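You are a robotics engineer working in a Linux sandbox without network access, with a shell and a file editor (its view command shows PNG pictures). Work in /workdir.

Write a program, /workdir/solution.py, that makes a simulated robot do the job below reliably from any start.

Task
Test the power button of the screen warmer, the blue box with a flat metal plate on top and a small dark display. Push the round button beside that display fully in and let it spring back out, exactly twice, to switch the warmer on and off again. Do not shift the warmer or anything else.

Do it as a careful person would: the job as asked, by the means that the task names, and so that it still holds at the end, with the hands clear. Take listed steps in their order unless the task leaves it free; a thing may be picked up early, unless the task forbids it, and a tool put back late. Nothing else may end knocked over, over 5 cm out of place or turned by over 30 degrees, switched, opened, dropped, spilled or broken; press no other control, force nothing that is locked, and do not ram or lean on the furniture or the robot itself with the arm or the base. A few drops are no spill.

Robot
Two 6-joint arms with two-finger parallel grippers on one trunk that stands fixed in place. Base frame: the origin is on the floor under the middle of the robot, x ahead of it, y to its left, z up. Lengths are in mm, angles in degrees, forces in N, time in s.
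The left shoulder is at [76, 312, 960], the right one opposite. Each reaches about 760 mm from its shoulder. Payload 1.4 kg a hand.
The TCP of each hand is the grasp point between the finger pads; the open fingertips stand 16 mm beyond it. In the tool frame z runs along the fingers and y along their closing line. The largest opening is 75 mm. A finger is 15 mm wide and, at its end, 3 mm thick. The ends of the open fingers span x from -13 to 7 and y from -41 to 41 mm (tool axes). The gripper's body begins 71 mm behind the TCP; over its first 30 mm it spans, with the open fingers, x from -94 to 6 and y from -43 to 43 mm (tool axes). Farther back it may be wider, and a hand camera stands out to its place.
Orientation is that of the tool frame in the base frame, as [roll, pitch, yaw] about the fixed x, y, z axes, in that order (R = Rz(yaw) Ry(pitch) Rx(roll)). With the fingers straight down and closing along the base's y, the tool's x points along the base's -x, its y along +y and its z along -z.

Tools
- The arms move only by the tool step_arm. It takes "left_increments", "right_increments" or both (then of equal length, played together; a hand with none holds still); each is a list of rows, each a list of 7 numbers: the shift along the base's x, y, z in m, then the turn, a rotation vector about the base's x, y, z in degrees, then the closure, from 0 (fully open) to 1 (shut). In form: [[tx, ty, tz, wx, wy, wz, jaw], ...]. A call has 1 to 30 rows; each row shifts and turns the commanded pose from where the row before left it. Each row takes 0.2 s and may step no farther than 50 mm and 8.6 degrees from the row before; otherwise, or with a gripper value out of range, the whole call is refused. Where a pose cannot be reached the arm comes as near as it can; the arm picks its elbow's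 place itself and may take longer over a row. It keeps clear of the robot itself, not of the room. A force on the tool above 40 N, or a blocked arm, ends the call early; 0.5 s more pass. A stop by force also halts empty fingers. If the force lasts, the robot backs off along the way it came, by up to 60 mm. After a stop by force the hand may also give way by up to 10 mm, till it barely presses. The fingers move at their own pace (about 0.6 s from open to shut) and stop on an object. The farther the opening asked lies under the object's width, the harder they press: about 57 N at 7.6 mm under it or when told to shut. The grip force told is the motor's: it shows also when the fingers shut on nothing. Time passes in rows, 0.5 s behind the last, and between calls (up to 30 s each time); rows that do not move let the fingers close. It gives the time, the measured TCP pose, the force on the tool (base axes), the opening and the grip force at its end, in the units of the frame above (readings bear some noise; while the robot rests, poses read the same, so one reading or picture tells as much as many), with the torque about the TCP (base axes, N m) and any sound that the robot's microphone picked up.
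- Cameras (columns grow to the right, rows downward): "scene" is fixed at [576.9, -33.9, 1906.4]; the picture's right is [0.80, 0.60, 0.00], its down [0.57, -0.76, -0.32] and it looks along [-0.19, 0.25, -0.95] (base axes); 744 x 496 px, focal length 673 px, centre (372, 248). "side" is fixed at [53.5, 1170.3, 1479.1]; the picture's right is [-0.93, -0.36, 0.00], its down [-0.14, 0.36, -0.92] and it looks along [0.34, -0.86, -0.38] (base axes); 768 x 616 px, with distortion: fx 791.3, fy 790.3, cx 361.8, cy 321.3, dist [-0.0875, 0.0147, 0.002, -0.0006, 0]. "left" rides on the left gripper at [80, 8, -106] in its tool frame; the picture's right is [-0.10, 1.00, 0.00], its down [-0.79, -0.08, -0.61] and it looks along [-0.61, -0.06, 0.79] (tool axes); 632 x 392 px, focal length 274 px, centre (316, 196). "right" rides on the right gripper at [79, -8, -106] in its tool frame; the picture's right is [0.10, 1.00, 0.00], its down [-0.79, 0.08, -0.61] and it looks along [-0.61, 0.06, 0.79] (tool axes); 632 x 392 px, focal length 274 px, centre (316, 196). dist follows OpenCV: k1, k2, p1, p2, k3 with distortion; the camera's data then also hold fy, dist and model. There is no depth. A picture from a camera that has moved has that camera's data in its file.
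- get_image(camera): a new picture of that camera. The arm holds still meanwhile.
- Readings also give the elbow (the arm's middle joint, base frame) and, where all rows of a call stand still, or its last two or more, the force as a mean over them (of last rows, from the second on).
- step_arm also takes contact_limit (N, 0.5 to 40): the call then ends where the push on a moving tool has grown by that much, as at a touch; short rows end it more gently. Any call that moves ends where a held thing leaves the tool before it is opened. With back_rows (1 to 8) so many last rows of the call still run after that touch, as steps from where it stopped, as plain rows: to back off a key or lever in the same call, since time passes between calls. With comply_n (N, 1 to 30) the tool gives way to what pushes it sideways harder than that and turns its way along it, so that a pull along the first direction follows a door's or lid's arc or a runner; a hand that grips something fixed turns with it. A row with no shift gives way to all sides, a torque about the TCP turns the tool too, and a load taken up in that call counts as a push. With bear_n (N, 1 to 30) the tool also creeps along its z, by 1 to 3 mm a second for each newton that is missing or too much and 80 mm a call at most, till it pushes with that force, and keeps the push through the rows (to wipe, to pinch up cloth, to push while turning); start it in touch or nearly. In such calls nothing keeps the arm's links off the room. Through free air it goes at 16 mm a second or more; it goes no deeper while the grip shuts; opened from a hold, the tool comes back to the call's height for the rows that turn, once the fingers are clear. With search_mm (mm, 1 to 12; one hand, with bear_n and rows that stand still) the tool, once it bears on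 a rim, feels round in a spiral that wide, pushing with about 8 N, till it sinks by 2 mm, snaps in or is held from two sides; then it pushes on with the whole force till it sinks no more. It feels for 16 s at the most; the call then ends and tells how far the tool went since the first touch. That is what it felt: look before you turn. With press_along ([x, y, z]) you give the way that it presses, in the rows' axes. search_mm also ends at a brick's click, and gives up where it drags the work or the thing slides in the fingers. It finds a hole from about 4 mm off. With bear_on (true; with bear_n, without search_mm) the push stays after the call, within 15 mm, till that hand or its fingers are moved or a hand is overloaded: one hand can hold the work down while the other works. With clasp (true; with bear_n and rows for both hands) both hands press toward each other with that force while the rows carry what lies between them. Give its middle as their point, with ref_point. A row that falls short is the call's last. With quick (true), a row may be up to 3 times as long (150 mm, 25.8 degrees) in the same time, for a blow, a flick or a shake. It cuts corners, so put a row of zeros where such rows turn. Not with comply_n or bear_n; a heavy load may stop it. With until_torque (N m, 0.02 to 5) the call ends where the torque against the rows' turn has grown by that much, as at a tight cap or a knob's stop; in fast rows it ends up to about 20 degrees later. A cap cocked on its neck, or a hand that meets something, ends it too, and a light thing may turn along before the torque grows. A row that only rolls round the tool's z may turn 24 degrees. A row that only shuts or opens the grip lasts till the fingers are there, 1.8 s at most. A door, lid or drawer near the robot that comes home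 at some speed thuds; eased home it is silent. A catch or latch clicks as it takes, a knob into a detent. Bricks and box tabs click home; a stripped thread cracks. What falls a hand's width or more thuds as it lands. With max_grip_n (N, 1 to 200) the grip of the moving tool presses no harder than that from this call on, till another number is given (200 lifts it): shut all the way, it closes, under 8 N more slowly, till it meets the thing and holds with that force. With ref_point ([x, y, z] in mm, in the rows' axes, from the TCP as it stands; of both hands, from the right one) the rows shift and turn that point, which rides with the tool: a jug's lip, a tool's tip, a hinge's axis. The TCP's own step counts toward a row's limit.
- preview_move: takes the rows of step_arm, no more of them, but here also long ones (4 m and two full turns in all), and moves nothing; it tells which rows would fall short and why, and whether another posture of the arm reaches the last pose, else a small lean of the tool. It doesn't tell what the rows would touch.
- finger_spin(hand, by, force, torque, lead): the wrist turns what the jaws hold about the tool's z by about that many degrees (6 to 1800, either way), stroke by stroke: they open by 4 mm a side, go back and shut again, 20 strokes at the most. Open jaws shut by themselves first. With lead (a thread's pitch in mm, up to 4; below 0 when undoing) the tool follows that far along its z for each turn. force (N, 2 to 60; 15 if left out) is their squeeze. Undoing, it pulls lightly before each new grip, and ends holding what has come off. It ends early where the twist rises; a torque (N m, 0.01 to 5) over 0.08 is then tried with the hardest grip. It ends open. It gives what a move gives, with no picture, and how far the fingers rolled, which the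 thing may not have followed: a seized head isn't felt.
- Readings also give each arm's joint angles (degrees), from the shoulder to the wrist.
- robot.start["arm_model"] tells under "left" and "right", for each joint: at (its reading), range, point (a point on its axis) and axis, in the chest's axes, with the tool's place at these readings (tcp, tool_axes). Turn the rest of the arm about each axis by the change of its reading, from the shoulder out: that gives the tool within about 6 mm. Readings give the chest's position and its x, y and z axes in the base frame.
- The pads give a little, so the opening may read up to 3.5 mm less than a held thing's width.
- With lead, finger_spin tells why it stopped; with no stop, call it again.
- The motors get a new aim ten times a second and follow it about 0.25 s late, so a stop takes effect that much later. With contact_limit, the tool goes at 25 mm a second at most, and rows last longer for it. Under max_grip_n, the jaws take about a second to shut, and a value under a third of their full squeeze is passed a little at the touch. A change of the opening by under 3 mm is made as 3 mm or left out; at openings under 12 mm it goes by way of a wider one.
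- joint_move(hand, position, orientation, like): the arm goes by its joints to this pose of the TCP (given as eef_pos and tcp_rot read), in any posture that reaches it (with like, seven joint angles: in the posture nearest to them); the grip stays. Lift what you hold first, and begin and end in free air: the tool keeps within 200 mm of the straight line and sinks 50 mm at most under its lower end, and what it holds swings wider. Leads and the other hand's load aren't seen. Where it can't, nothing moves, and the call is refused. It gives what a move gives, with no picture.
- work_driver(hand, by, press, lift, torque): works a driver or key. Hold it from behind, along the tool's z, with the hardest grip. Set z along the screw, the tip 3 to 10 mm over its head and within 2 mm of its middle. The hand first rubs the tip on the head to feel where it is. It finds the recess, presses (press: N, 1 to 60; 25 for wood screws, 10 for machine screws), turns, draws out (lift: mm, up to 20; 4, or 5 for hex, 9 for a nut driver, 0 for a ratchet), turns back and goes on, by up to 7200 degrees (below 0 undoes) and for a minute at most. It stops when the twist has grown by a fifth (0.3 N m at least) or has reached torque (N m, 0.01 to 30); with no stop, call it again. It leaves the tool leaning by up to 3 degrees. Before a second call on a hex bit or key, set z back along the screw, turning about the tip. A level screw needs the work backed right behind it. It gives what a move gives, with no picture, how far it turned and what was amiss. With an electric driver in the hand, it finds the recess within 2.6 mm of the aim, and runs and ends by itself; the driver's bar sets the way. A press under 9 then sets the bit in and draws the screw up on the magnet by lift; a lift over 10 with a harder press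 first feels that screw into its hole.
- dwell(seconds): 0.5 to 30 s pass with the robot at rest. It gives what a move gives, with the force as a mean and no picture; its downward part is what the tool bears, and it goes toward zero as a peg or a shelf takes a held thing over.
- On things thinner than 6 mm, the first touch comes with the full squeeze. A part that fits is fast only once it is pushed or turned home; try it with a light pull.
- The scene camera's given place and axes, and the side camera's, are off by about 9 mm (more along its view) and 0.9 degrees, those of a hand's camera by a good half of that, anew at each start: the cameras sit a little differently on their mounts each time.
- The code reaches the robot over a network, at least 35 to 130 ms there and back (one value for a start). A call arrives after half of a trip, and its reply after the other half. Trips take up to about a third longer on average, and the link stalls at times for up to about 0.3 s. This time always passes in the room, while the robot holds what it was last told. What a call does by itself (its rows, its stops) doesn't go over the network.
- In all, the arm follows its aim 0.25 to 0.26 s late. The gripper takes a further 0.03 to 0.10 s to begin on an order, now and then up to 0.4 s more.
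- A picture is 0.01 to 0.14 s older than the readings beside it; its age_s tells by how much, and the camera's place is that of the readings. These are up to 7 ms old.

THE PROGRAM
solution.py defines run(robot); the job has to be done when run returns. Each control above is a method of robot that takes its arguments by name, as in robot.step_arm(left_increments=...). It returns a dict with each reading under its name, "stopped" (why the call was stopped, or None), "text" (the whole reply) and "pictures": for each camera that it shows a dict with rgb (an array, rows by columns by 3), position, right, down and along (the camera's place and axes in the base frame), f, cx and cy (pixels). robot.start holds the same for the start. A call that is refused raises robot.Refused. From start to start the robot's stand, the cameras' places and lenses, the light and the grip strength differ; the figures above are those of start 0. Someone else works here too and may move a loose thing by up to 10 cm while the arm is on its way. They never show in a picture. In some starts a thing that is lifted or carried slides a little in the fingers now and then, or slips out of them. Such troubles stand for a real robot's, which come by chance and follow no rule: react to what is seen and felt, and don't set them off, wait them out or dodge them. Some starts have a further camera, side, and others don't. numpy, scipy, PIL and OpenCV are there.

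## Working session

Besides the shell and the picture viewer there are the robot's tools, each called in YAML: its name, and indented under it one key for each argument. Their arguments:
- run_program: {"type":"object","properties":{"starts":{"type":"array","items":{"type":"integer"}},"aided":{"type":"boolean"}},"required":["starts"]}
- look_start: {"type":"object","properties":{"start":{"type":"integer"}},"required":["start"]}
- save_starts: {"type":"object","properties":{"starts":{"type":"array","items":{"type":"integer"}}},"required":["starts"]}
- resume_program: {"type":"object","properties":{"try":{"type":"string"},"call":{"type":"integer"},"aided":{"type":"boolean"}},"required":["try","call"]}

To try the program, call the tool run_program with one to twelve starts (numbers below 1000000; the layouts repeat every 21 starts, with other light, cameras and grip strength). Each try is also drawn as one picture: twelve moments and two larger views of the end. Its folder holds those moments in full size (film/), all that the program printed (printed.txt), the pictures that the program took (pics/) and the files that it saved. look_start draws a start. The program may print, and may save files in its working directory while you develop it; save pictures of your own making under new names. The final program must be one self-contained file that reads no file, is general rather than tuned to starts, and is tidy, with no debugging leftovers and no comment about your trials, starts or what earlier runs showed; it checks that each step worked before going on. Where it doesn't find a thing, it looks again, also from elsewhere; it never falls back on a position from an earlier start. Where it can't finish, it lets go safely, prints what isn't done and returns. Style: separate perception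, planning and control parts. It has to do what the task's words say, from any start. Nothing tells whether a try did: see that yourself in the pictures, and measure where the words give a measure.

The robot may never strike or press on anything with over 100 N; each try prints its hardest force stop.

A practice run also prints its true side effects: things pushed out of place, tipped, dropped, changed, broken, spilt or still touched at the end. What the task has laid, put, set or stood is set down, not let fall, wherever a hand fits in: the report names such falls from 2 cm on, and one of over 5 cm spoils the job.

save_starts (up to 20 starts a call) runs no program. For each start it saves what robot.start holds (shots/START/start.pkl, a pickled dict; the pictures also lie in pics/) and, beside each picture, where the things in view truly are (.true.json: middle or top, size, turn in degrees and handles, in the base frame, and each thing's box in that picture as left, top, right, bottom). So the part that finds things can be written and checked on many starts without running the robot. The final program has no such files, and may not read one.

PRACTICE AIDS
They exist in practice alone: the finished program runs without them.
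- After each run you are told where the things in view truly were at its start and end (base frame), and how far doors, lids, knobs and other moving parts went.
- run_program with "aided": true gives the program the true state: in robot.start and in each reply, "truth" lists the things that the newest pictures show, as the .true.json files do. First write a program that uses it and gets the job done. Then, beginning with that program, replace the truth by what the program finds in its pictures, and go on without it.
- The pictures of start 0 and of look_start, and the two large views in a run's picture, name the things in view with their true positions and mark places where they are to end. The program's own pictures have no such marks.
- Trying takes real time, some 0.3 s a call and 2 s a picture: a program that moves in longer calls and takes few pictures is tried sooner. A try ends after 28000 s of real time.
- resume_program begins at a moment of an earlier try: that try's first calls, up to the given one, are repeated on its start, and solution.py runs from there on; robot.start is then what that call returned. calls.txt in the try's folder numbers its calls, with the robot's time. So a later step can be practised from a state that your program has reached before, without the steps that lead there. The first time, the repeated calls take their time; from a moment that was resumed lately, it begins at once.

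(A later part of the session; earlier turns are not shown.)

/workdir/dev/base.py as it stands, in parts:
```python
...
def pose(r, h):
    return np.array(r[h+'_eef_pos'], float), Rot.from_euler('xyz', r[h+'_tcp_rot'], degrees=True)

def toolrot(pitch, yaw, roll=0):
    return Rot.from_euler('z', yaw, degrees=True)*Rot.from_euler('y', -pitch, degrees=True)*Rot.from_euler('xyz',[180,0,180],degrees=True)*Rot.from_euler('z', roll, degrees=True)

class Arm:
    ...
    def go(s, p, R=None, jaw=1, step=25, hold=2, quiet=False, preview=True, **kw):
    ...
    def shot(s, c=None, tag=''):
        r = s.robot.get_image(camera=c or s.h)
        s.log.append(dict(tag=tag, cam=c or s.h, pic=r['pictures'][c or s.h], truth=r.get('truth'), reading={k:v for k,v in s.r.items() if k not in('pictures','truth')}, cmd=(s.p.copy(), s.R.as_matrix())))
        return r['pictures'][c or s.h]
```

View /workdir/pics/b.png

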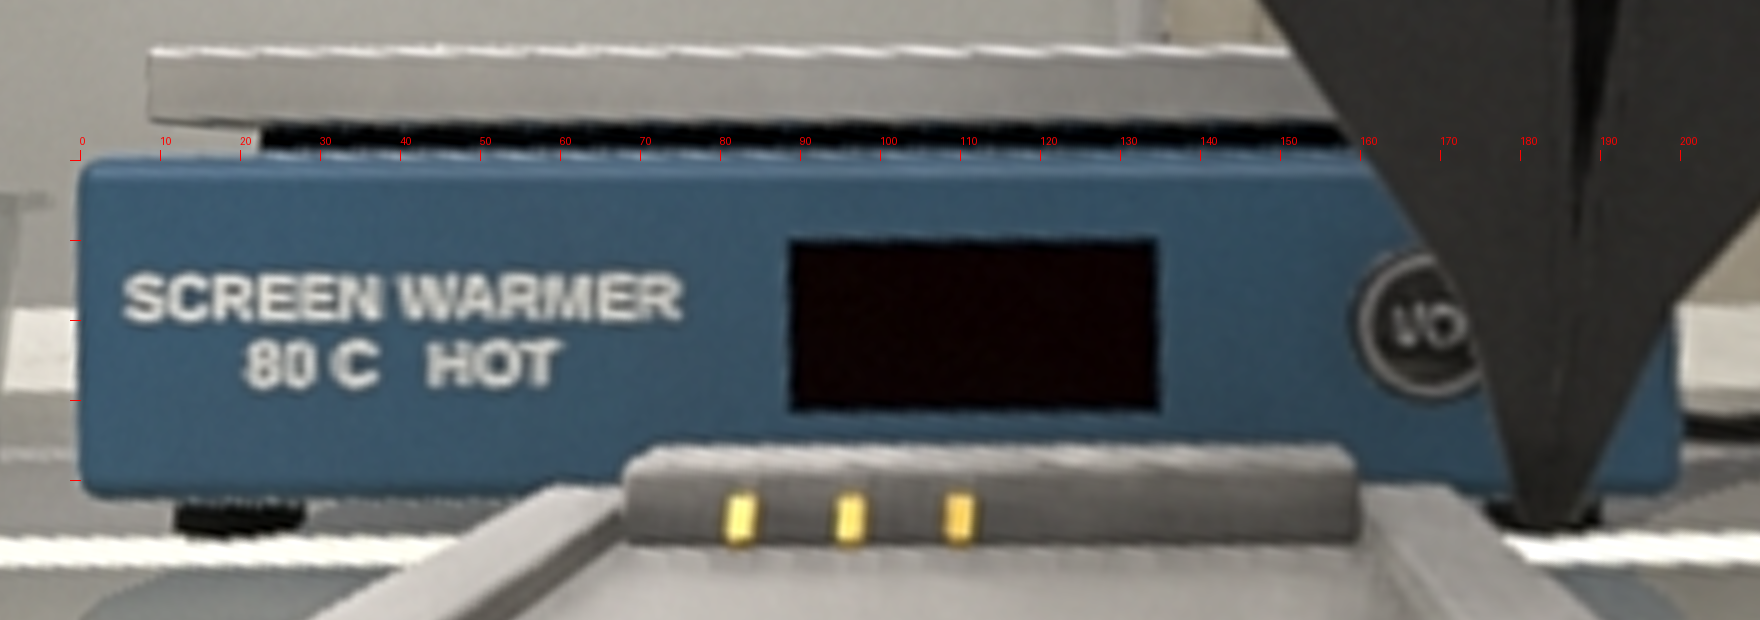

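```bash
cd /workdir; cat > dev/perc.py <<'E'
import cv2
import numpy as np
from scipy import ndimage
from scipy.optimize import least_squares
from scipy.spatial.transform import Rotation as Rot

M = dict(right=-32.0, left=168.0, bottom=-22.0, fillet=3.0, d0=33.0, d1=79.0, dz0=-11.0, dz1=11.0, dx=-0.3, ring=8.0, proud=1.5)

def unit(v):
    v = np.asarray(v, float)
    return v / np.linalg.norm(v, axis=-1, keepdims=True)

class Shot:
    def __init__(self, picture):
        self.rgb = np.asarray(picture["rgb"], np.float32)
        self.f = float(picture["f"])
        self.centre = np.array([picture["cx"], picture["cy"]], float) - 0.5
        self.position = np.array(picture["position"], float)
        self.axes = Rot.from_matrix(np.array([picture["right"], picture["down"], picture["along"]], float).T)
    def project(self, p):
        p = np.asarray(p, float)
        return self.centre + self.f * p[..., :2] / np.maximum(p[..., 2:], 1e-3)
    def ray(self, px):
        px = (np.asarray(px, float) - self.centre) / self.f
        return np.concatenate([px, np.ones(px.shape[:-1] + (1,))], -1)

def sample(img, px):
    return ndimage.map_coordinates(img, [px[..., 1], px[..., 0]], order=1, mode="nearest")

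def outline(eye, M=M):
    """returns points, tangents, outward, kind"""
    P, T, O, K = [], [], [], []
    def add(p, t, o, k):
        P.append(p); T.append(np.broadcast_to(t, p.shape)); O.append(np.broadcast_to(o, p.shape)); K.append(np.full(len(p), k))
    def line(a, b, n): return np.linspace(a, b, n)
    X, Y, Z = np.eye(3)
    dx=M['dx']
    add(line([dx, M['d0']+2.5, M['dz0']], [dx, M['d1']-2.5, M['dz0']], 14), Y, -Z, 0)
    add(line([dx, M['d0']+2.5, M['dz1']], [dx, M['d1']-2.5, M['dz1']], 14), Y, Z, 1)
    add(line([dx, M['d0'], M['dz0']+2.5], [dx, M['d0'], M['dz1']-2.5], 10), Z, -Y, 2)
    add(line([dx, M['d1'], M['dz0']+2.5], [dx, M['d1'], M['dz1']-2.5], 10), Z, Y, 3)
    r = M['fillet']
    def rounded(a, b, n, t, o, k):
        c = line(a, b, n)
        nrm = unit(np.cross(c - eye, t)); nrm *= np.sign(nrm @ (o - X))[:, None]
        add(c + r * nrm, t, nrm, k)
    rounded([r, M['right']+5, M['bottom']+r], [r, M['left']-5, M['bottom']+r], 48, Y, -Z, 4)
    if eye[1] > M['right'] + 5: rounded([r, M['right']+r, M['bottom']+5], [r, M['right']+r, 16], 12, Z, -Y, 5)
    if eye[1] < M['left'] - 5: rounded([r, M['left']-r, M['bottom']+5], [r, M['left']-r, 16], 12, Z, Y, 6)
    a = np.linspace(0, 2*np.pi, 28, endpoint=False)
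    o = np.stack([0*a, np.cos(a), np.sin(a)], 1)
    add(M['ring']*o - M['proud']*X, np.cross(X, o), o, 7)
    return [np.concatenate(v) for v in (P, T, O, K)]

def measure(shot, R, t, reach, hidden, M=M):
    eye = R.inv().apply(-t)
    P, T, O, K = outline(eye, M)
    px = shot.project(R.apply(P) + t)
    tan = unit(shot.project(R.apply(P + 0.1*T) + t) - px)
    nrm = tan[:, ::-1] * [1, -1]
    nrm *= np.sign(np.sum(nrm * (shot.project(R.apply(P + 0.1*O) + t) - px), 1))[:, None]
    h, w = shot.rgb.shape[:2]
    ok = (px > 4).all(1) & (px < [w-5, h-5]).all(1) & ((R.apply(P)+t)[:, 2] > 10)
    if hidden is not None: ok &= sample(hidden.astype(np.float32), px) < 0.01
    step = 0.25
    s = np.arange(-reach-3, reach+3+1e-6, step)
    pts = px[:, None, None] + nrm[:, None, None]*s[None, :, None, None] + tan[:, None, None]*np.array([-0.8, 0, 0.8])[None, None, :, None]
    r, g, b = (sample(shot.rgb[..., c], pts).mean(2) for c in range(3))
    def d(v, order, sig=0.8): return ndimage.gaussian_filter1d(v, sig/step, axis=1, order=order, mode='nearest') / step**order
    resp = np.where((K < 4)[:, None], d(b, 1), np.where((K < 7)[:, None], -d(b - r, 1), -d(r, 2)))
    inner = np.abs(s) <= reach
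    score = resp * inner * np.exp(-0.5*(s/(1.2*reach))**2)
    i = score.argmax(1); n = np.arange(len(i))
    for _ in range(3):
        i = np.clip(i + (resp[n, np.minimum(i+1, len(s)-1)] > resp[n, i]) - 1*(resp[n, i-1] > resp[n, i]), 1, len(s)-2)
    a, m, c = resp[n, i-1], resp[n, i], resp[n, i+1]
    off = s[i] + step*np.clip(0.5*(a-c)/np.minimum(a-2*m+c, -1e-6), -1, 1)
    found = ok & (m > 3.0) & (np.abs(off) < reach)
    return P, K, px + nrm*off[:, None], nrm, ok, found, m

def fit(shot, R, t, hidden=None, reaches=(8, 4, 2, 1.5), M=M, use=None):
    R0 = R
    for reach in reaches:
        P, K, q, nrm, ok, found, m = measure(shot, R, t, reach, hidden, M)
        if use is not None: found = found & np.isin(K, use); ok = ok & np.isin(K, use)
        if found.sum() < 20: return None
        def res(x):
            Rx = Rot.from_rotvec(x[:3]/100) * R
            e = np.sum((shot.project(Rx.apply(P[found]) + t + x[3:]) - q[found]) * nrm[found], 1)
            return np.r_[e, (Rx*R0.inv()).as_rotvec(degrees=True) * 0.03*reach]
        sol = least_squares(res, np.zeros(6), loss='cauchy', f_scale=0.2*reach, max_nfev=25)
        R, t = Rot.from_rotvec(sol.x[:3]/100) * R, t + sol.x[3:]
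    e = np.sum((shot.project(R.apply(P) + t) - q) * nrm, 1)
    good = found & (np.abs(e) < 0.7)
    return dict(R=R, t=t, good=good, ok=ok, K=K, q=q, nrm=nrm, e=e, m=m, rms=np.sqrt(np.mean(e[good]**2)), support=good.sum()/ok.sum())

def blue_mask(rgb):
    r, g, b = cv2.GaussianBlur(rgb, (0, 0), 0.7).transpose(2, 0, 1)
    return (b - r > 0.22*b + 3) & (g > r) & (b > 0.97*g)

def detect(shot):
    blue = blue_mask(shot.rgb)
    labels, n = ndimage.label(blue)
    out = []
    for k, box in enumerate(ndimage.find_objects(labels), 1):
        body = labels == k
        if body.sum() < 300: continue
        hull = np.zeros(body.shape, np.uint8)
        cv2.fillConvexPoly(hull, cv2.convexHull(cv2.findNonZero(body.astype(np.uint8))), 1)
        level = np.median(shot.rgb[body][:, 2])
        holes, m = ndimage.label(ndimage.binary_fill_holes(body) & ~body)
        spots = [(np.argwhere(holes == j)[:, ::-1], np.median(shot.rgb[holes == j].max(1))) for j in range(1, m+1)]
        spots = [s for s in spots if len(s[0]) > 20]
        for disp, tone in spots:
            if tone > 0.5*level: continue
            for knob, _ in spots:
                if knob is disp or not 0.08 < len(knob)/len(disp) < 0.8: continue
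                out.append(seed(shot, disp, knob))
    return [o for o in out if o is not None]

def seed(shot, disp, knob):
    a, b = shot.axes.apply(shot.ray(np.array([knob.mean(0), disp.mean(0)])))
    best = None
    def res(x):
        R = shot.axes.inv() * Rot.from_euler('zyx', x[:3], degrees=True)
        t = x[3:]
        quad = shot.project(R.apply([[0, M['d0'], -11], [0, M['d1'], -11], [0, M['d1'], 11], [0, M['d0'], 11]]) + t)
        mo = cv2.moments(quad.astype(np.float32)*16)
        c = np.array([mo['m10'], mo['m01']])/max(mo['m00'],1e-6)/16
        cov = np.array([[mo['mu20'], mo['mu11']], [mo['mu11'], mo['mu02']]])/max(mo['m00'],1e-6)/256
        obs = np.cov(disp.T)
        return np.r_[shot.project(t + R.apply([-1,0,0])) - knob.mean(0), c - disp.mean(0), (cov - obs).ravel()/np.sqrt(np.trace(obs)), x[1:3]/5]
    ahead = np.degrees(np.arctan2(a[1], a[0]))
    depth = shot.f * 56/ np.linalg.norm(knob.mean(0)-disp.mean(0))
    for yaw in (-40, 0, 40):
        sol = least_squares(res, np.r_[ahead+yaw, 0, 0, shot.ray(knob.mean(0))*depth*np.cos(np.radians(yaw))], diff_step=1e-3, x_scale=[1,1,1,1,1,3], max_nfev=40)
        if best is None or sol.cost < best.cost: best = sol
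    if best.cost > 20: return None
    return shot.axes.inv() * Rot.from_euler('zyx', best.x[:3], degrees=True), best.x[3:], best.cost
E
cat > dev/t1.py <<'E'
import sys,pickle,time; sys.path.insert(0,'dev')
from perc import *
np.set_printoptions(suppress=True,precision=1,linewidth=200)
for f in sys.argv[1:]:
    for i,e in enumerate(pickle.load(open(f,'rb'))):
        if e['cam']!='left': continue
        s=Shot(e['pic']); t0=time.time(); c=detect(s)
        for R,t,cost in c:
            r=fit(s,R,t)
            if r is None: print(i,'nofit'); continue
            print(i,round(cost,1),'seed',s.position+s.axes.apply(t),'fit',s.position+s.axes.apply(r['t']),(s.axes*r['R']).as_euler('zyx',degrees=True),'sup %.2f rms %.2f n %d'%(r['support'],r['rms'],r['good'].sum()), [f"{np.mean(r['e'][r['good']&(r['K']==k)]):.2f}" if (r['good']&(r['K']==k)).any() else '-' for k in range(8)], round(time.time()-t0,2))
        if not c: print(i,'none')
E
python3 dev/t1.py runs/004_start0/log.pkl runs/004_start3/log.pkl
```

```text
0 1.7 seed [681.6  54.1 886.1] fit [674.1  59.2 890.8] [-2.   3.7 -3.5] sup 0.96 rms 0.20 n 130 ['0.18', '0.09', '0.24', '0.02', '-0.06', '0.12', '-', '-0.05'] 0.11
1 1.2 seed [670.4  71.6 887.3] fit [664.5  74.9 891.4] [-0.9  3.4 -2. ] sup 0.99 rms 0.22 n 134 ['0.16', '0.10', '0.26', '0.01', '-0.05', '0.11', '-', '-0.02'] 0.1
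2 1.1 seed [671.1  71.6 887. ] fit [664.1  75.4 891.7] [-0.7  3.1 -1.8] sup 0.99 rms 0.23 n 135 ['0.16', '0.09', '0.28', '0.01', '-0.06', '0.12', '-', '-0.10'] 0.08
3 none
4 none
5 none
6 none
8 none
9 none
10 none
12 none
13 none
14 none
16 none
17 none
18 none
0 1.7 seed [711.8  54.7 926.7] fit [696.2  64.4 933.6] [-1.9 -3.2 -3. ] sup 0.95 rms 0.22 n 129 ['0.23', '0.15', '0.32', '0.04', '-0.06', '0.07', '-', '-0.09'] 0.1
1 1.3 seed [698.6  63.6 925.5] fit [690.1  68.1 930.4] [-1.4 -2.5 -3.2] sup 0.97 rms 0.22 n 132 ['0.21', '0.10', '0.31', '0.02', '-0.05', '0.10', '-', '-0.06'] 0.09
2 1.7 seed [697.5  64.2 926.8] fit [690.2  67.8 930.6] [-1.4 -2.5 -3.2] sup 0.98 rms 0.24 n 133 ['0.20', '0.11', '0.30', '0.02', '-0.07', '0.09', '-', '-0.05'] 0.09
3 1.0 seed [687.   66.5 928. ] fit [683.6  68.6 929.9] [-1.2 -1.9 -2.9] sup 0.97 rms 0.26 n 109 ['0.09', '0.09', '0.11', '-0.00', '-0.06', '0.15', '-', '-0.08'] 0.08
4 0.8 seed [685.9  70.3 927.5] fit [683.3  71.7 928.7] [-0.9 -2.2 -3. ] sup 0.97 rms 0.25 n 115 ['0.14', '0.11', '0.14', '0.01', '-0.04', '0.14', '-', '-0.12'] 0.11
5 0.7 seed [684.4  72.7 927.6] fit [682.4  73.6 928.5] [-0.6 -2.3 -2.8] sup 0.98 rms 0.24 n 113 ['0.08', '0.08', '0.17', '0.01', '-0.03', '0.21', '-', '-0.11'] 0.09
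6 none
8 1.0 seed [685.2  69.5 926.6] fit [682.3  71.3 928.1] [-0.7 -2.  -2.9] sup 0.98 rms 0.25 n 114 ['0.10', '0.09', '0.15', '0.01', '-0.06', '0.21', '-', '-0.09'] 0.09
9 none
10 none
12 none
13 none
14 none
16 none
17 none
18 none
```

```bash
cd /workdir; cat > dev/ba.py <<'E'
import sys,pickle,time; sys.path.insert(0,'dev')
from perc import *
from PIL import Image
np.set_printoptions(suppress=True,precision=2,linewidth=200)
views=[]
for f in sys.argv[1:]:
    last=None
    for i,e in enumerate(pickle.load(open(f,'rb'))):
        if e['cam']!='left' or e['tag']=='over': continue
        s=Shot(e['pic']); c=[x[:2] for x in detect(s)]
        if last is not None: c.append((s.axes.inv()*last[0], s.axes.inv().apply(last[1]-s.position)))
        rs=[r for r in (fit(s,R,t,reaches=(14,8,4,2,1.5)) for R,t in c) if r]
        if not rs: print(i,'none'); continue
        r=max(rs,key=lambda r:r['good'].sum())
        print(i,s.position+s.axes.apply(r['t']),(s.axes*r['R']).as_euler('zyx',degrees=True),'sup %.2f rms %.2f n %d'%(r['support'],r['rms'],r['good'].sum()))
        if r['support']>0.8:
            last=(s.axes*r['R'], s.position+s.axes.apply(r['t'])); views.append((s,r))
keys=['bottom','fillet','d0','d1','dz0','dz1','ring','proud','right']
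def res(x):
    m=dict(M); m.update(zip(keys,x)); bias=x[len(keys):len(keys)+2]; out=[]
    for j,(s,r) in enumerate(views):
        y=x[len(keys)+2+6*j:][:6]; R=Rot.from_rotvec(y[:3]/100)*r['R']; t=r['t']+y[3:]
        P,T,O,K=outline(r['R'].inv().apply(-r['t']),m); g=r['good']
        if len(P)!=len(g): continue
        out.append((np.sum((s.project(R.apply(P)+t)-r['q'])*r['nrm'],1)-np.where(K<4,bias[0],np.where(K<7,bias[1],0)))[g])
    out.append([100*(m['d0']+m['d1']-112)])
    return np.concatenate(out)
sol=least_squares(res,np.r_[[M[k] for k in keys],0,0,np.zeros(6*len(views))],loss='soft_l1',f_scale=0.3,max_nfev=15)
print(dict(zip(keys,sol.x.round(2))),sol.x[len(keys):len(keys)+2],np.std(sol.fun))
E
python3 dev/ba.py runs/004_start0/log.pkl runs/004_start3/log.pkl
python3 -c "
import pickle, numpy as np
from PIL import Image
W=Image.new('RGB',(1800,1200))
for r,f in enumerate(['runs/004_start0/log.pkl','runs/004_start3/log.pkl']):
  log=pickle.load(open(f,'rb'))
  for j,(i,cx,cy) in enumerate([(1,241,225),(2,318,220),(1,391,213)]):
    im=(255*(log[i]['pic']['rgb'][::-1,::-1]/255.)**0.6).astype('uint8')
    W.paste(Image.fromarray(im).crop((cx-30,cy-35,cx+30,cy+25)).resize((600,600),Image.NEAREST),(600*j,600*r))
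W.save('pics/b.png')
"
```

```text
0 [674.05  59.2  890.84] [-1.97  3.74 -3.52] sup 0.96 rms 0.20 n 130
1 [664.55  74.91 891.37] [-0.93  3.35 -1.97] sup 0.99 rms 0.22 n 134
2 [664.12  75.45 891.71] [-0.72  3.09 -1.8 ] sup 0.99 rms 0.23 n 135
3 [665.59  86.09 896.4 ] [ 1.61  4.59 -0.04] sup 1.00 rms 0.27 n 56
4 [673.3   87.3  897.93] [-0.16  2.56 -0.09] sup 0.99 rms 0.25 n 94
5 [673.96  88.47 901.26] [0.59 2.11 0.18] sup 0.97 rms 0.26 n 85
6 [676.34  90.64 903.1 ] [0.69 2.45 0.12] sup 0.96 rms 0.29 n 78
8 [673.43  88.62 899.29] [0.21 2.13 0.12] sup 0.99 rms 0.26 n 92
9 [675.21  90.09 901.1 ] [0.53 2.18 0.2 ] sup 0.97 rms 0.25 n 83
10 [676.7   92.17 903.35] [0.99 2.53 0.23] sup 0.96 rms 0.29 n 74
12 [677.24  90.49 896.93] [ 0.31  2.88 -0.04] sup 1.00 rms 0.27 n 84
13 [677.8   91.23 900.42] [0.6  2.79 0.36] sup 0.96 rms 0.26 n 78
14 [678.95  91.39 902.12] [0.5  3.01 0.21] sup 0.98 rms 0.26 n 79
0 [696.2   64.38 933.57] [-1.85 -3.17 -3.02] sup 0.95 rms 0.22 n 129
1 [690.07  68.06 930.36] [-1.43 -2.55 -3.17] sup 0.97 rms 0.22 n 132
2 [690.22  67.84 930.56] [-1.41 -2.48 -3.16] sup 0.98 rms 0.24 n 133
3 [683.6   68.61 929.93] [-1.19 -1.9  -2.86] sup 0.97 rms 0.26 n 109
4 [683.3   71.72 928.65] [-0.88 -2.19 -2.97] sup 0.97 rms 0.25 n 115
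5 [682.43  73.58 928.52] [-0.57 -2.31 -2.82] sup 0.98 rms 0.24 n 113
6 [682.64  76.87 928.46] [-0.28 -2.12 -2.7 ] sup 0.92 rms 0.24 n 99
8 [682.27  71.33 928.11] [-0.7  -2.02 -2.94] sup 0.98 rms 0.25 n 114
9 [682.2   73.8  927.23] [-0.37 -1.98 -2.81] sup 0.94 rms 0.25 n 101
10 [682.87  76.39 926.93] [-0.31 -1.65 -2.83] sup 0.92 rms 0.26 n 88
12 [679.61  72.43 926.17] [-0.62 -1.87 -3.17] sup 0.91 rms 0.22 n 88
13 [679.64  73.78 925.35] [-0.39 -1.55 -3.03] sup 0.95 rms 0.24 n 90
14 [679.15  75.04 925.45] [-0.24 -1.35 -2.81] sup 0.96 rms 0.27 n 91
{'bottom': np.float64(-22.21), 'fillet': np.float64(4.1), 'd0': np.float64(32.98), 'd1': np.float64(79.02), 'dz0': np.float64(-11.09), 'dz1': np.float64(11.01), 'ring': np.float64(8.02), 'proud': np.float64(1.41), 'right': np.float64(-31.77)} [0.47 0.34] 0.10156885680716933
```

View /workdir/pics/b.png

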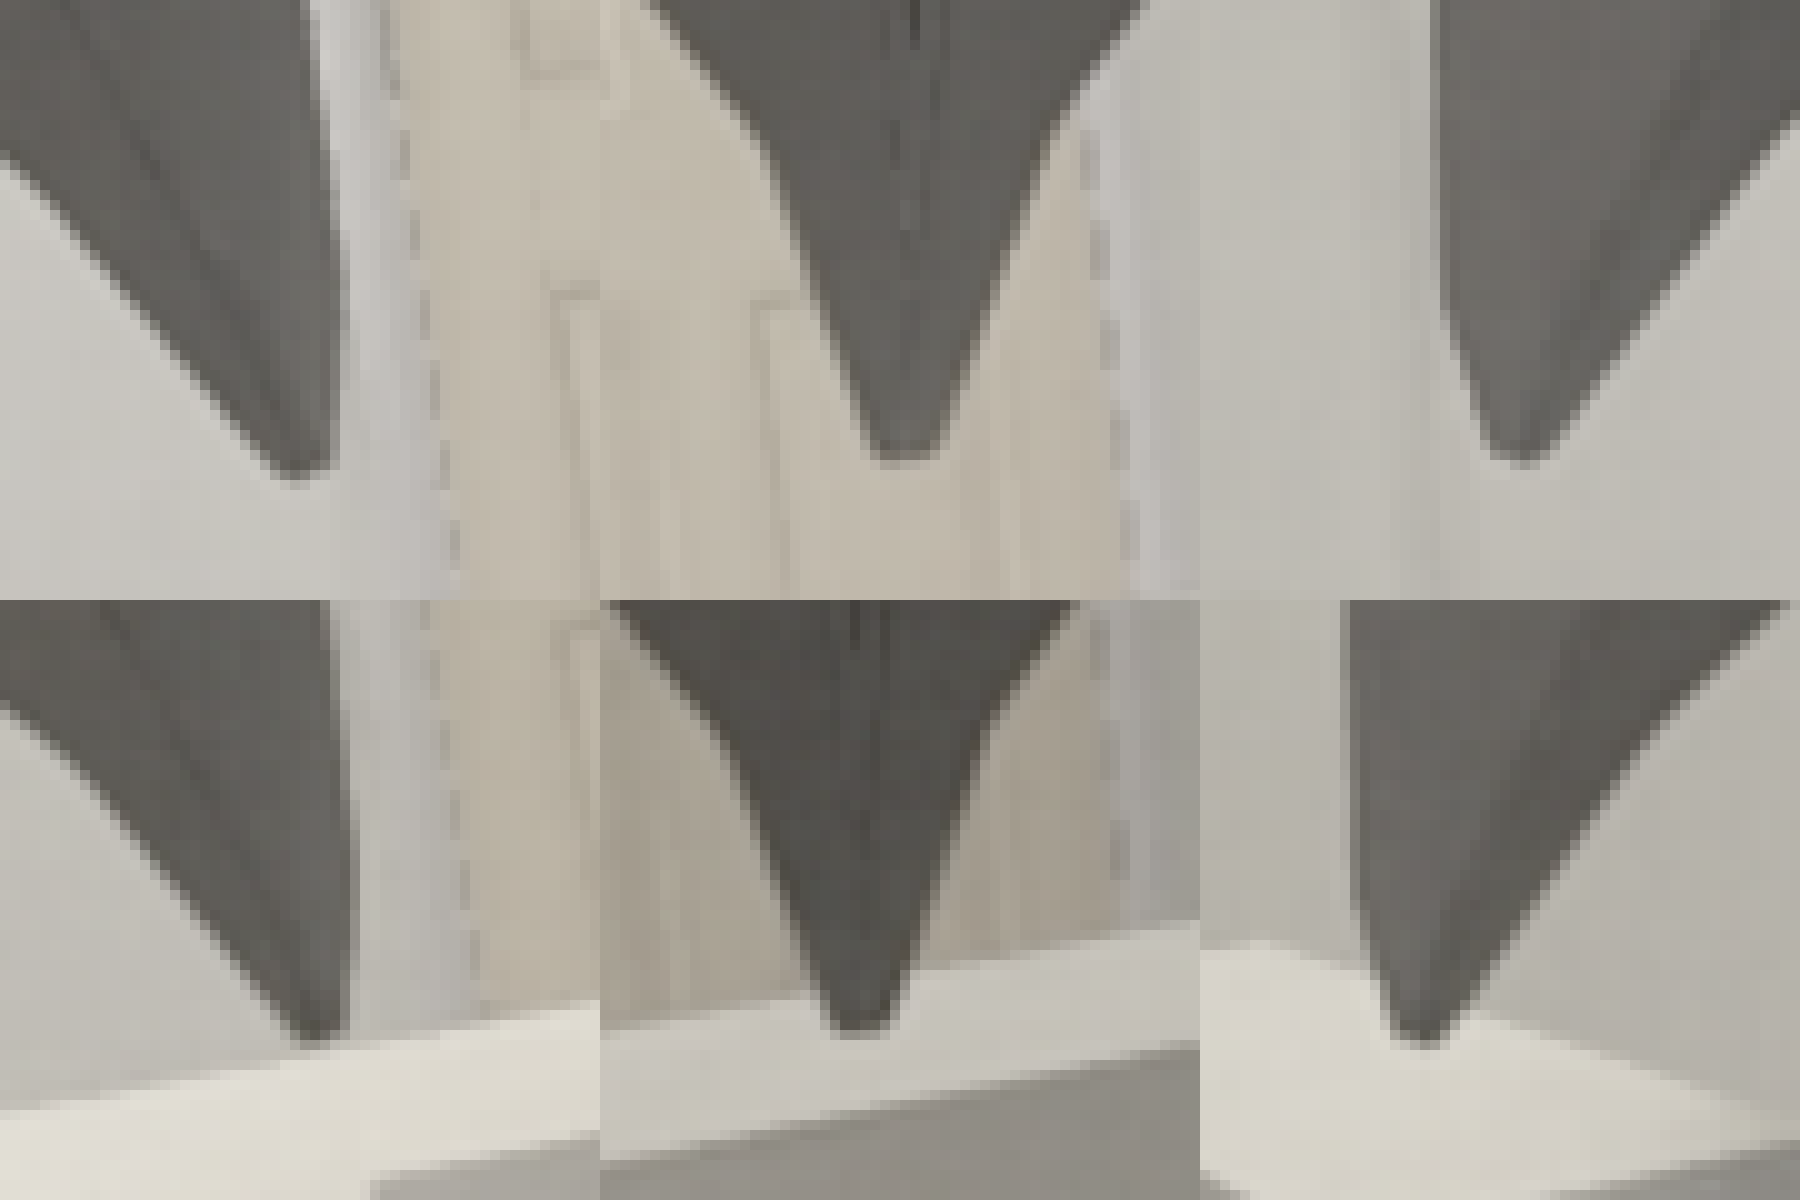

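```bash
cd /workdir; python3 - <<'E'
s=open('dev/perc.py').read()
s=s.replace("fillet=3.0","fillet=4.0").replace("proud=1.5","proud=1.4")
s=s.replace("""            e = np.sum((shot.project(Rx.apply(P[found]) + t + x[3:]) - q[found]) * nrm[found], 1)
            return np.r_[e, (Rx*R0.inv()).as_rotvec(degrees=True) * 0.03*reach]
        sol = least_squares(res, np.zeros(6), loss='cauchy', f_scale=0.2*reach, max_nfev=25)
        R, t = Rot.from_rotvec(sol.x[:3]/100) * R, t + sol.x[3:]
    e = np.sum((shot.project(R.apply(P) + t) - q) * nrm, 1)
""","""            e = np.sum((shot.project(Rx.apply(P[found]) + t + x[3:6]) - q[found]) * nrm[found], 1) - x[6]*bleed[found]
            return np.r_[e, (Rx*R0.inv()).as_rotvec(degrees=True) * 0.02*reach, (x[6]-0.45)*reach]
        bleed = np.where(K<4, 1.0, np.where(K<7, 0.75, 0))
        sol = least_squares(res, np.r_[np.zeros(6),0.45], loss='cauchy', f_scale=0.2*reach, max_nfev=25)
        R, t = Rot.from_rotvec(sol.x[:3]/100) * R, t + sol.x[3:6]
    e = np.sum((shot.project(R.apply(P) + t) - q) * nrm, 1) - sol.x[6]*bleed
""").replace("return dict(R=R,","return dict(bias=sol.x[6], R=R,")
s+='''
def apex(grey, clear, guess, ahead):
    zoom, half = 4, 30
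    def window(img):
        return cv2.resize(cv2.getRectSubPix(img, (2*half+1, 2*half+1), tuple(map(float,np.round(guess)))), None, fx=zoom, fy=zoom, interpolation=cv2.INTER_CUBIC)
    a, b = window(grey), window(clear)
    covered = a < 0.65*b
    if covered.sum() < 40*zoom**2: return None
    tone = np.median(a[covered])
    labels, n = ndimage.label((a < 0.5*(b+tone)) & (b > 1.5*tone))
    if n == 0: return None
    px = np.argwhere(labels == 1+np.argmax(np.bincount(labels.ravel())[1:]))[:, ::-1]
    px = (px+0.5)/zoom - 0.5 - half + np.round(guess)
    along = px @ ahead
    end = np.sort(along)[-6:].mean()
    cap = px[along > end-2.0].mean(0)
    return cap + ahead*(end - cap@ahead)

def fingertip(opened, shut, tcp, Rtool):
    g0, g1 = opened.rgb.mean(2), shut.rgb.mean(2)
    def cam(p): return shut.axes.inv().apply(tcp + Rtool.apply(p) - shut.position)
    across = unit(shut.project(cam([6, 10, 16])) - shut.project(cam([6, -10, 16])))
    ahead = np.array([across[1], -across[0]])
    tip = apex(g1, g0, shut.project(cam([6, 0, 16])), ahead)
    ends = [apex(g0, g1, shut.project(cam([6, y, 16])), ahead) for y in (-39, 39)]
    if tip is None or any(e is None for e in ends): return None
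    side = (shut.axes.inv()*Rtool).apply([0, 1, 0])
    r0, r1 = shut.ray(ends[0]), shut.ray(ends[1])
    d = np.linalg.lstsq(np.stack([-r0, r1], 1), 78*side, rcond=None)[0]
    depth = 78/np.linalg.norm((r1*(1+0.5*78*side[2]/142) - r0*(1-0.5*78*side[2]/142)))
    point = shut.ray(tip + 0.4*ahead)*depth
    tone = np.median(sample(g1, tip - ahead*np.arange(8, 30)[:, None]))
    labels, _ = ndimage.label(g1 < 1.6*tone)
    x, y = np.round(tip - 12*ahead).astype(int)
    mask = ndimage.binary_dilation(labels == labels[y, x], iterations=3)
    return dict(point=point, mask=mask, px=tip, ends=ends, nominal=cam([6, 0, 16]), d=d)
'''
open('dev/perc.py','w').write(s)
E
cat > dev/t2.py <<'E'
import sys,pickle,time; sys.path.insert(0,'dev')
from perc import *
from base import pose
np.set_printoptions(suppress=True,precision=2,linewidth=200)
for f in sys.argv[1:]:
    log=pickle.load(open(f,'rb'))
    r=fingertip(Shot(log[1]['pic']),Shot(log[2]['pic']),*pose(log[2]['reading'],'left'))
    print({k:v for k,v in r.items() if k!='mask'}, r['mask'].sum())
E
python3 dev/t2.py runs/004_start0/log.pkl runs/004_start3/log.pkl; python3 dev/ba.py runs/004_start0/log.pkl | head -8
cat > dev/exp1.py <<'E'

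def truth(r, name):
    t=[t for t in r.get('truth',[]) if t['name']==name]
    return t[0] if t else {}

def run(robot):
    np.set_printoptions(suppress=True,precision=2,linewidth=200)
    L = Arm(robot,'left')
    try:
        L.go([440,240,1090], toolrot(48,-20,0), jaw=0, step=35); a=Shot(L.shot(tag='survey open'))
        L.go(L.p, jaw=1, hold=4); b=Shot(L.shot(tag='survey shut'))
        tip=fingertip(a,b,*pose(L.r,'left')); print(tip['point'],tip['nominal'])
        R,t,_=detect(b)[0]; r=fit(b,R,t)
        st=dict(R=b.axes*r['R'], t=b.position+b.axes.apply(r['t']))
        def look(tag='', use=None):
            s=Shot(L.shot(tag=tag))
            r=fit(s, s.axes.inv()*st['R'], s.axes.inv().apply(st['t']-s.position), tip['mask'], reaches=(16,8,4,2,1.5) if use is None else (6,3,2,1.5), use=use)
            assert r['support']>0.7, r['support']
            st.update(R=s.axes*r['R'], t=s.position+s.axes.apply(r['t']))
            st['e']=r['R'].inv().apply(tip['point']-r['t']); st['r']=r
            return st['e']
        want=toolrot(55,-20,80)
        for g in ([-110,25,70],[-60,8,25]):
            R=st['R']*want
            L.go(st['t']+st['R'].apply(g)-R.apply([6,0,16]), R); print('e',look())
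        for g in ([-40,3,8],[-28,1,2],[-18,1,0],[-12,1,0],[-7,1,0]):
            L.go(L.p+st['R'].apply(g-st['e']), step=10); print('e',look())
        p0=L.p.copy()
        for k in range(26):
            d=np.array([1.0,0,0])
            r=L.go(L.p+st['R'].apply(d), quiet=True, preview=False)
            e=look(f'in {k}', use=range(7))
            extra=[l for l in r['text'].split('\n') if not l.startswith(('left_','right_','chest','time','left joints'))]
            print(k,'e',e,'read',(pose(r,'left')[0]-p0),'F',r['left_force'],'now',truth(r,'button').get('now'),truth(L.log[-1],'screen warmer').get('centre'),truth(L.log[-1],'screen warmer').get('yaw'),r['stopped'],extra)
            if truth(L.log[-1],'screen warmer').get('centre',[740])[0]>742: break
        for k in range(10):
            r=L.go(L.p+st['R'].apply([-3,0,0]), quiet=True, preview=False)
            e=look(f'out {k}', use=range(7))
            extra=[l for l in r['text'].split('\n') if not l.startswith(('left_','right_','chest','time','left joints'))]
            print(k,'e',e,'read',(pose(r,'left')[0]-p0),'F',r['left_force'],'now',truth(r,'button').get('now'),extra)
        L.go(L.p+[-60,10,60]); L.shot()
    finally:
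        pickle.dump(L.log, open('log.pkl','wb'))
E
cat dev/base.py dev/perc.py dev/exp1.py > solution.py
```

```text
{'point': array([ -1.37, -18.04, 139.51]), 'px': array([312.85, 160.49]), 'ends': [array([237.98, 167.15]), array([390.3 , 153.57])], 'nominal': array([ -1.24, -16.44, 142.1 ]), 'd': array([141.87, 137.12])} 37860
{'point': array([  0.93, -18.2 , 151.15]), 'px': array([317.22, 162.92]), 'ends': [array([247.97, 169.11]), array([388.71, 157.3 ])], 'nominal': array([ -1.31, -16.6 , 141.82]), 'd': array([153.53, 148.83])} 35234
0 [657.82  69.8  899.71] [ 0.32  4.7  -2.18] sup 1.00 rms 0.15 n 136
1 [656.22  79.01 896.86] [ 0.57  4.99 -0.89] sup 1.00 rms 0.13 n 136
2 [656.59  79.14 896.69] [ 0.51  4.92 -0.88] sup 0.99 rms 0.12 n 135
3 [665.97  85.58 895.91] [0.02 5.51 0.11] sup 1.00 rms 0.10 n 57
4 [671.18  87.8  899.03] [0.28 4.59 0.28] sup 1.00 rms 0.11 n 95
5 [673.26  88.44 901.48] [0.43 4.39 0.29] sup 1.00 rms 0.15 n 88
6 [675.87  90.52 903.19] [0.48 4.78 0.23] sup 1.00 rms 0.15 n 81
8 [672.82  88.55 899.53] [0.15 4.81 0.25] sup 1.00 rms 0.10 n 93
```

run_program:
  starts: [0]
  aided: true

```text
start 0: the program crashed; ended at 10 s after 9 calls; force stops 0; side effects: none; picture: runs/005_start0/film.png
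truly, at the start (base frame, mm): button middle [670.0, 82.0, 928.0], slid to -0.0 (shut 0.0, open 2.0); red lead plug middle [352.0, 419.0, 904.0], turned -125.0 degrees; pot lid middle [425.0, 405.0, 961.0], turned -90.0 degrees; times key middle [409.0, -71.0, 915.0], slid to -0.0 (shut 0.0, open 2.0); minus key middle [385.0, -71.0, 915.0], slid to -0.0 (shut 0.0, open 2.0); phone battery middle [415.0, 488.0, 902.0], turned -102.0 degrees; divide key middle [433.0, -71.0, 915.0], slid to -0.0 (shut 0.0, open 2.0); plus key middle [361.0, -71.0, 915.0], slid to -0.0 (shut 0.0, open 2.0); yellow pot middle [425.0, 405.0, 931.0], turned -90.0 degrees; 6 key middle [409.0, -47.0, 915.0], slid to -0.0 (shut 0.0, open 2.0); 3 key middle [385.0, -47.0, 915.0], slid to -0.0 (shut 0.0, open 2.0); 9 key middle [433.0, -47.0, 915.0], slid to -0.0 (shut 0.0, open 2.0); equals key middle [361.0, -47.0, 915.0], slid to -0.0 (shut 0.0, open 2.0); calculator middle [415.0, -35.0, 907.0], turned -90.0 degrees; tweezer arm middle [413.0, 626.0, 904.0], turned to -0.0 degrees (shut 0.0, open 4.0); curved tweezers middle [419.0, 630.0, 905.0], turned 88.0 degrees
truly, at the end (base frame, mm): button middle [670.0, 82.0, 928.0], slid to -0.0 (shut 0.0, open 2.0); battery charger middle [530.0, 130.0, 913.0], turned -90.0 degrees; charger pins middle [570.0, 140.0, 922.0], slid to -0.0 (shut 0.0, open 3.0); battery charger cord middle [582.0, -8.0, 906.0]; 7 key middle [433.0, 1.0, 915.0], slid to -0.0 (shut 0.0, open 2.0); 4 key middle [409.0, 1.0, 915.0], slid to -0.0 (shut 0.0, open 2.0); 8 key middle [433.0, -23.0, 915.0], slid to -0.0 (shut 0.0, open 2.0); cracked screen middle [400.0, 200.0, 902.0], turned -10.0 degrees; 5 key middle [409.0, -23.0, 915.0], slid to -0.0 (shut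 0.0, open 2.0); 1 key middle [385.0, 1.0, 915.0], slid to -0.0 (shut 0.0, open 2.0); 9 key middle [433.0, -47.0, 915.0], slid to -0.0 (shut 0.0, open 2.0); calculator middle [415.0, -35.0, 907.0], turned -90.0 degrees; 2 key middle [385.0, -23.0, 915.0], slid to -0.0 (shut 0.0, open 2.0); 6 key middle [409.0, -47.0, 915.0], slid to -0.0 (shut 0.0, open 2.0); battery charger plug middle [580.0, -106.0, 958.0], turned -180.0 degrees; clear key middle [361.0, 1.0, 915.0], slid to -0.0 (shut 0.0, open 2.0)
truly, parts that move: button slides from 0 (shut) to 2 (open) mm: -0 at the start, -0 to -0 on the way, -0 at the end; times key slides from 0 (shut) to 2 (open) mm: -0 at the start, -0 to -0 on the way, -0 at the end; minus key slides from 0 (shut) to 2 (open) mm: -0 at the start, -0 to -0 on the way, -0 at the end; divide key slides from 0 (shut) to 2 (open) mm: -0 at the start, -0 to -0 on the way, -0 at the end; plus key slides from 0 (shut) to 2 (open) mm: -0 at the start, -0 to -0 on the way, -0 at the end; 6 key slides from 0 (shut) to 2 (open) mm: -0 at the start, -0 to -0 on the way, -0 at the end; 3 key slides from 0 (shut) to 2 (open) mm: -0 at the start, -0 to -0 on the way, -0 at the end; 9 key slides from 0 (shut) to 2 (open) mm: -0 at the start, -0 to -0 on the way, -0 at the end
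PREVIEW {'stopped': None, 'text': 'every row is in reach', 'every row is in reach': ''}
left cmd [ 440.  240. 1090.] err [-1.4  0.4  4.1] [-0.3 -0.2 -0.2] F [0.2, 1.0, 1.1] None [5.2, -6.0, 0.0, 94.8, 43.9, 78.7, -10.0]
left cmd [ 440.  240. 1090.] err [-0.8  1.1  2.9] [-0.1 -0.3  0. ] F [-0.3, -0.4, 0.3] None [5.2, -5.9, 0.0, 95.0, 43.5, 79.0, -10.0]
[ -1.39 -18.09 139.5 ] [ -0.91 -16.14 141.81]
left cmd [539.  101.4 985.1] err [-2.6  2.7 -0.2] [-0.4  0.6  0.2] F [-2.2, 2.1, -0.4] None [28.6, 16.8, 0.0, 102.1, 10.9, 95.0, -71.4]
Traceback (most recent call last):
  File "solution.py", line 234, in run
    L.go(st['t']+st['R'].apply(g)-R.apply([6,0,16]), R); print('e',look())
                                                                   ~~~~^^
  File "solution.py", line 227, in look
    assert r['support']>0.7, r['support']
           ^^^^^^^^^^^^^^^^
AssertionError: 0.6304347826086957
```

```bash
cd /workdir; cat > dev/t3.py <<'E'
import sys,pickle,time; sys.path.insert(0,'dev')
from perc import *
from base import pose
np.set_printoptions(suppress=True,precision=2,linewidth=200)
log=pickle.load(open(sys.argv[1],'rb'))
b=Shot(log[1]['pic']); R,t,_=detect(b)[0]; r=fit(b,R,t)
Rw,tw=b.axes*r['R'], b.position+b.axes.apply(r['t']); print(tw,Rw.as_euler('zyx',degrees=True))
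s=Shot(log[2]['pic']); R,t=s.axes.inv()*Rw, s.axes.inv().apply(tw-s.position)
r=fit(s,R,t,reaches=(16,8,4,2,1.5))
im=cv2.resize(log[2]['pic']['rgb'],None,fx=3,fy=3,interpolation=cv2.INTER_CUBIC)
for (R,t,c) in [(R,t,(255,0,0)),(r['R'],r['t'],(0,255,0))]:
    for p in s.project(R.apply(outline(R.inv().apply(-t))[0])+t): cv2.circle(im,tuple(map(int,(p+0.5)*3)),2,c,-1)
cv2.imwrite('pics/b.png',im[::-1,::-1,::-1])
E
python3 dev/t3.py runs/005_start0/log.pkl
```

```text
[655.55  76.6  895.12] [ 0.39  4.98 -1.24]
```

View /workdir/pics/b.png

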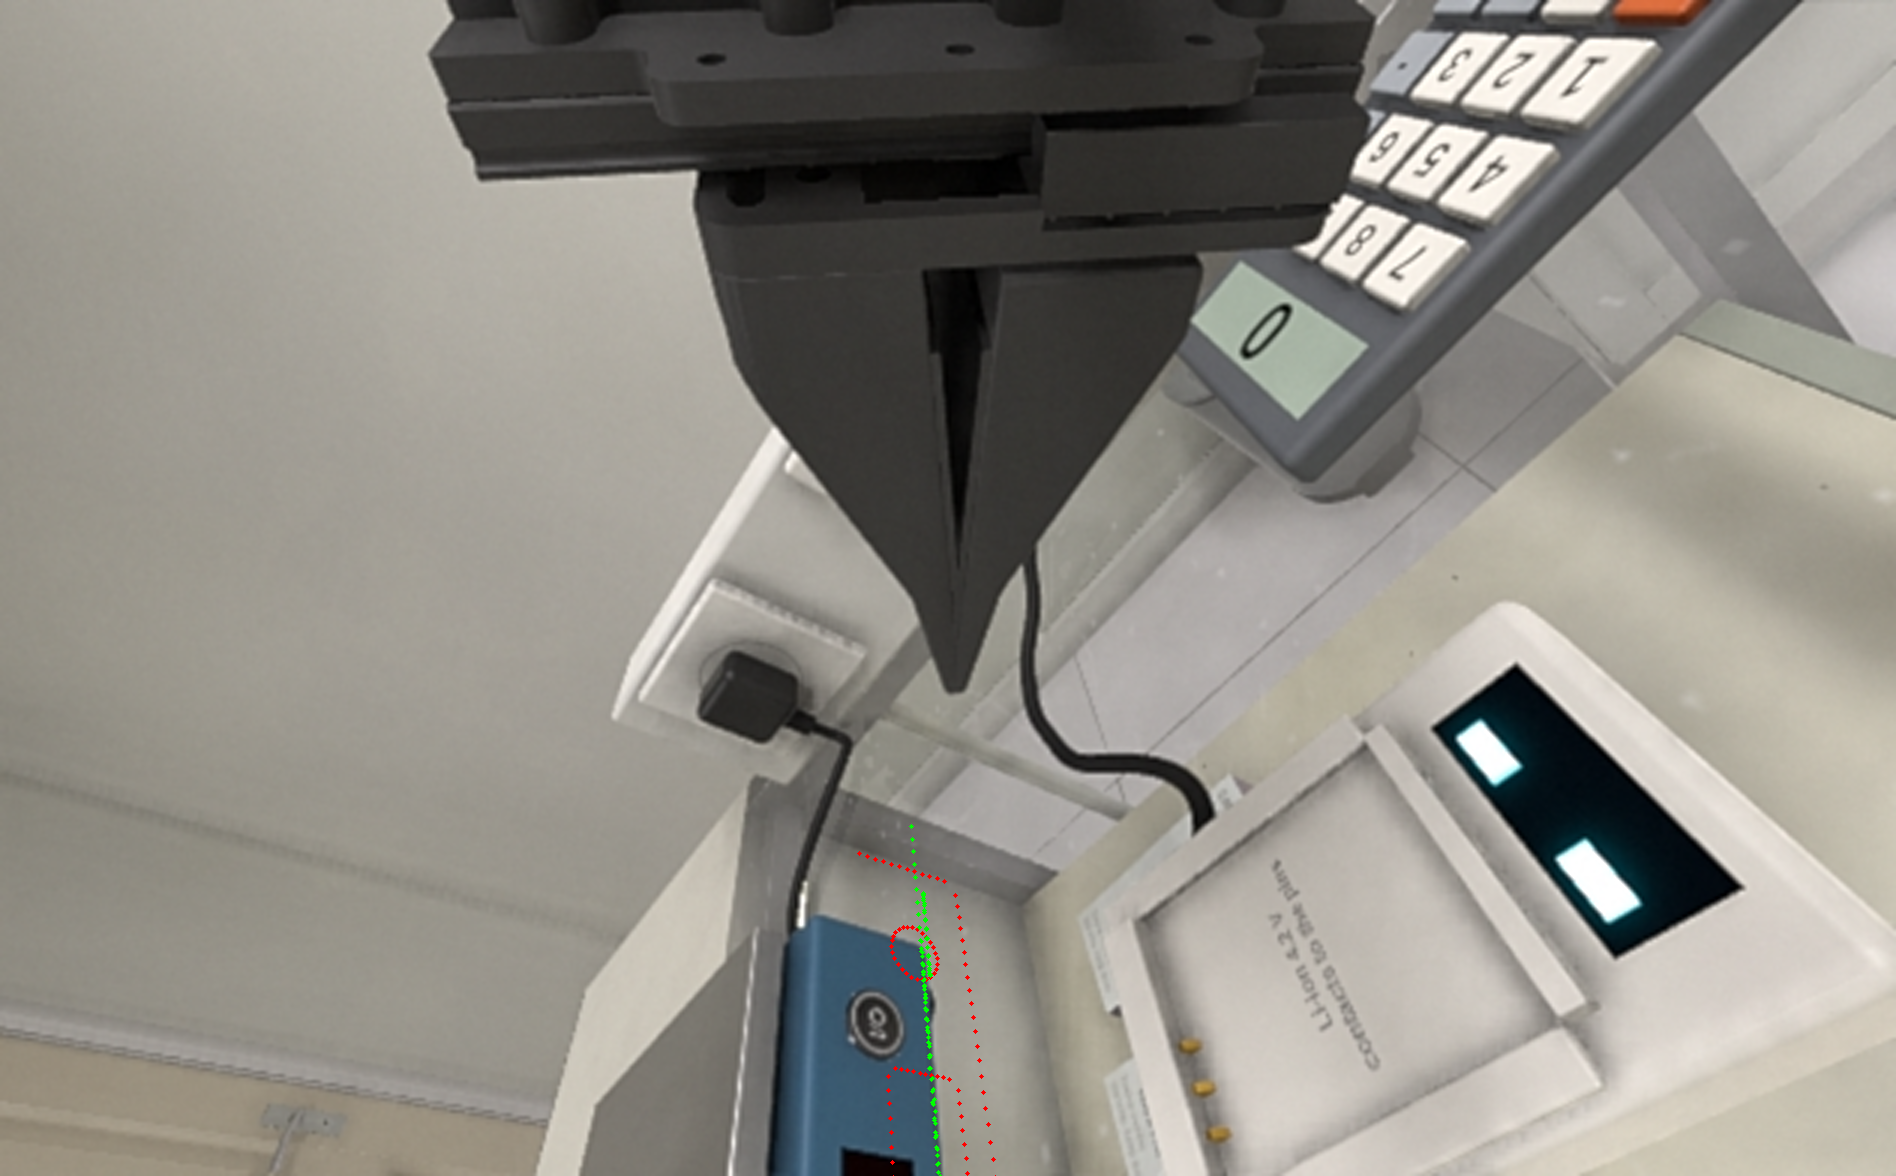

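```bash
cd /workdir; cat >> dev/perc.py <<'E'

def reseed(shot, R, t):
    blue = blue_mask(shot.rgb)
    holes, m = ndimage.label(ndimage.binary_fill_holes(blue) & ~blue)
    area = np.pi*100*(shot.f/t[2])**2*abs(R.apply([1,0,0])@t)/t[2]
    out=[]
    for j in range(1, m+1):
        px = np.argwhere(holes == j)[:, ::-1]
        if 0.6*area < len(px) < 1.8*area:
            out.append((R, shot.ray(px.mean(0))*t[2] + R.apply([1,0,0])))
    return out

def ring_shift(shot, r, hidden):
    R,t=r['R'],r['t']
    a = np.linspace(0, 2*np.pi, 48, endpoint=False)
    o = np.stack([0*a, np.cos(a), np.sin(a)], 1)
    xs=np.arange(-2.5,1.5,0.05); out=[]
    red=cv2.GaussianBlur(shot.rgb[...,0],(0,0),0.5)
    for x in xs:
        px=[shot.project(R.apply(rr*o+[x,0,0])+t) for rr in (6.5,8,9.5)]
        ok=sample(hidden.astype(np.float32),shot.project(R.apply(8*o)+t))<0.01
        v=[sample(red,p)[ok] for p in px]
        out.append(np.mean(v[1]-0.5*(v[0]+v[2])))
    i=int(np.argmax(out)); return xs[i]+1.4, out[i]
E
python3 - <<'E'
s=open('/workdir/dev/exp1.py').read()
s=s.replace("""            r=fit(s, s.axes.inv()*st['R'], s.axes.inv().apply(st['t']-s.position), tip['mask'], reaches=(16,8,4,2,1.5) if use is None else (6,3,2,1.5), use=use)
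""","""            seed0=(s.axes.inv()*st['R'], s.axes.inv().apply(st['t']-s.position))
            rs=[fit(s,*c,tip['mask'], reaches=(8,4,2,1.5), use=use) for c in [seed0]+reseed(s,*seed0)]
            r=max([r for r in rs if r],key=lambda r:r['good'].sum())
            st['ring']=np.round(ring_shift(s,r,tip['mask']),2)
""")
s=s.replace("([-110,25,70],[-60,8,25])","([-90,70,60],[-55,30,25])").replace("([-40,3,8],[-28,1,2]","([-38,12,10],[-26,3,2]")
s=s.replace("print(k,'e',e,","print(k,'e',e,'ring',st['ring'],")
open('/workdir/dev/exp1.py','w').write(s)
E
cat dev/base.py dev/perc.py dev/exp1.py > solution.py
```

```text
(no output)
```

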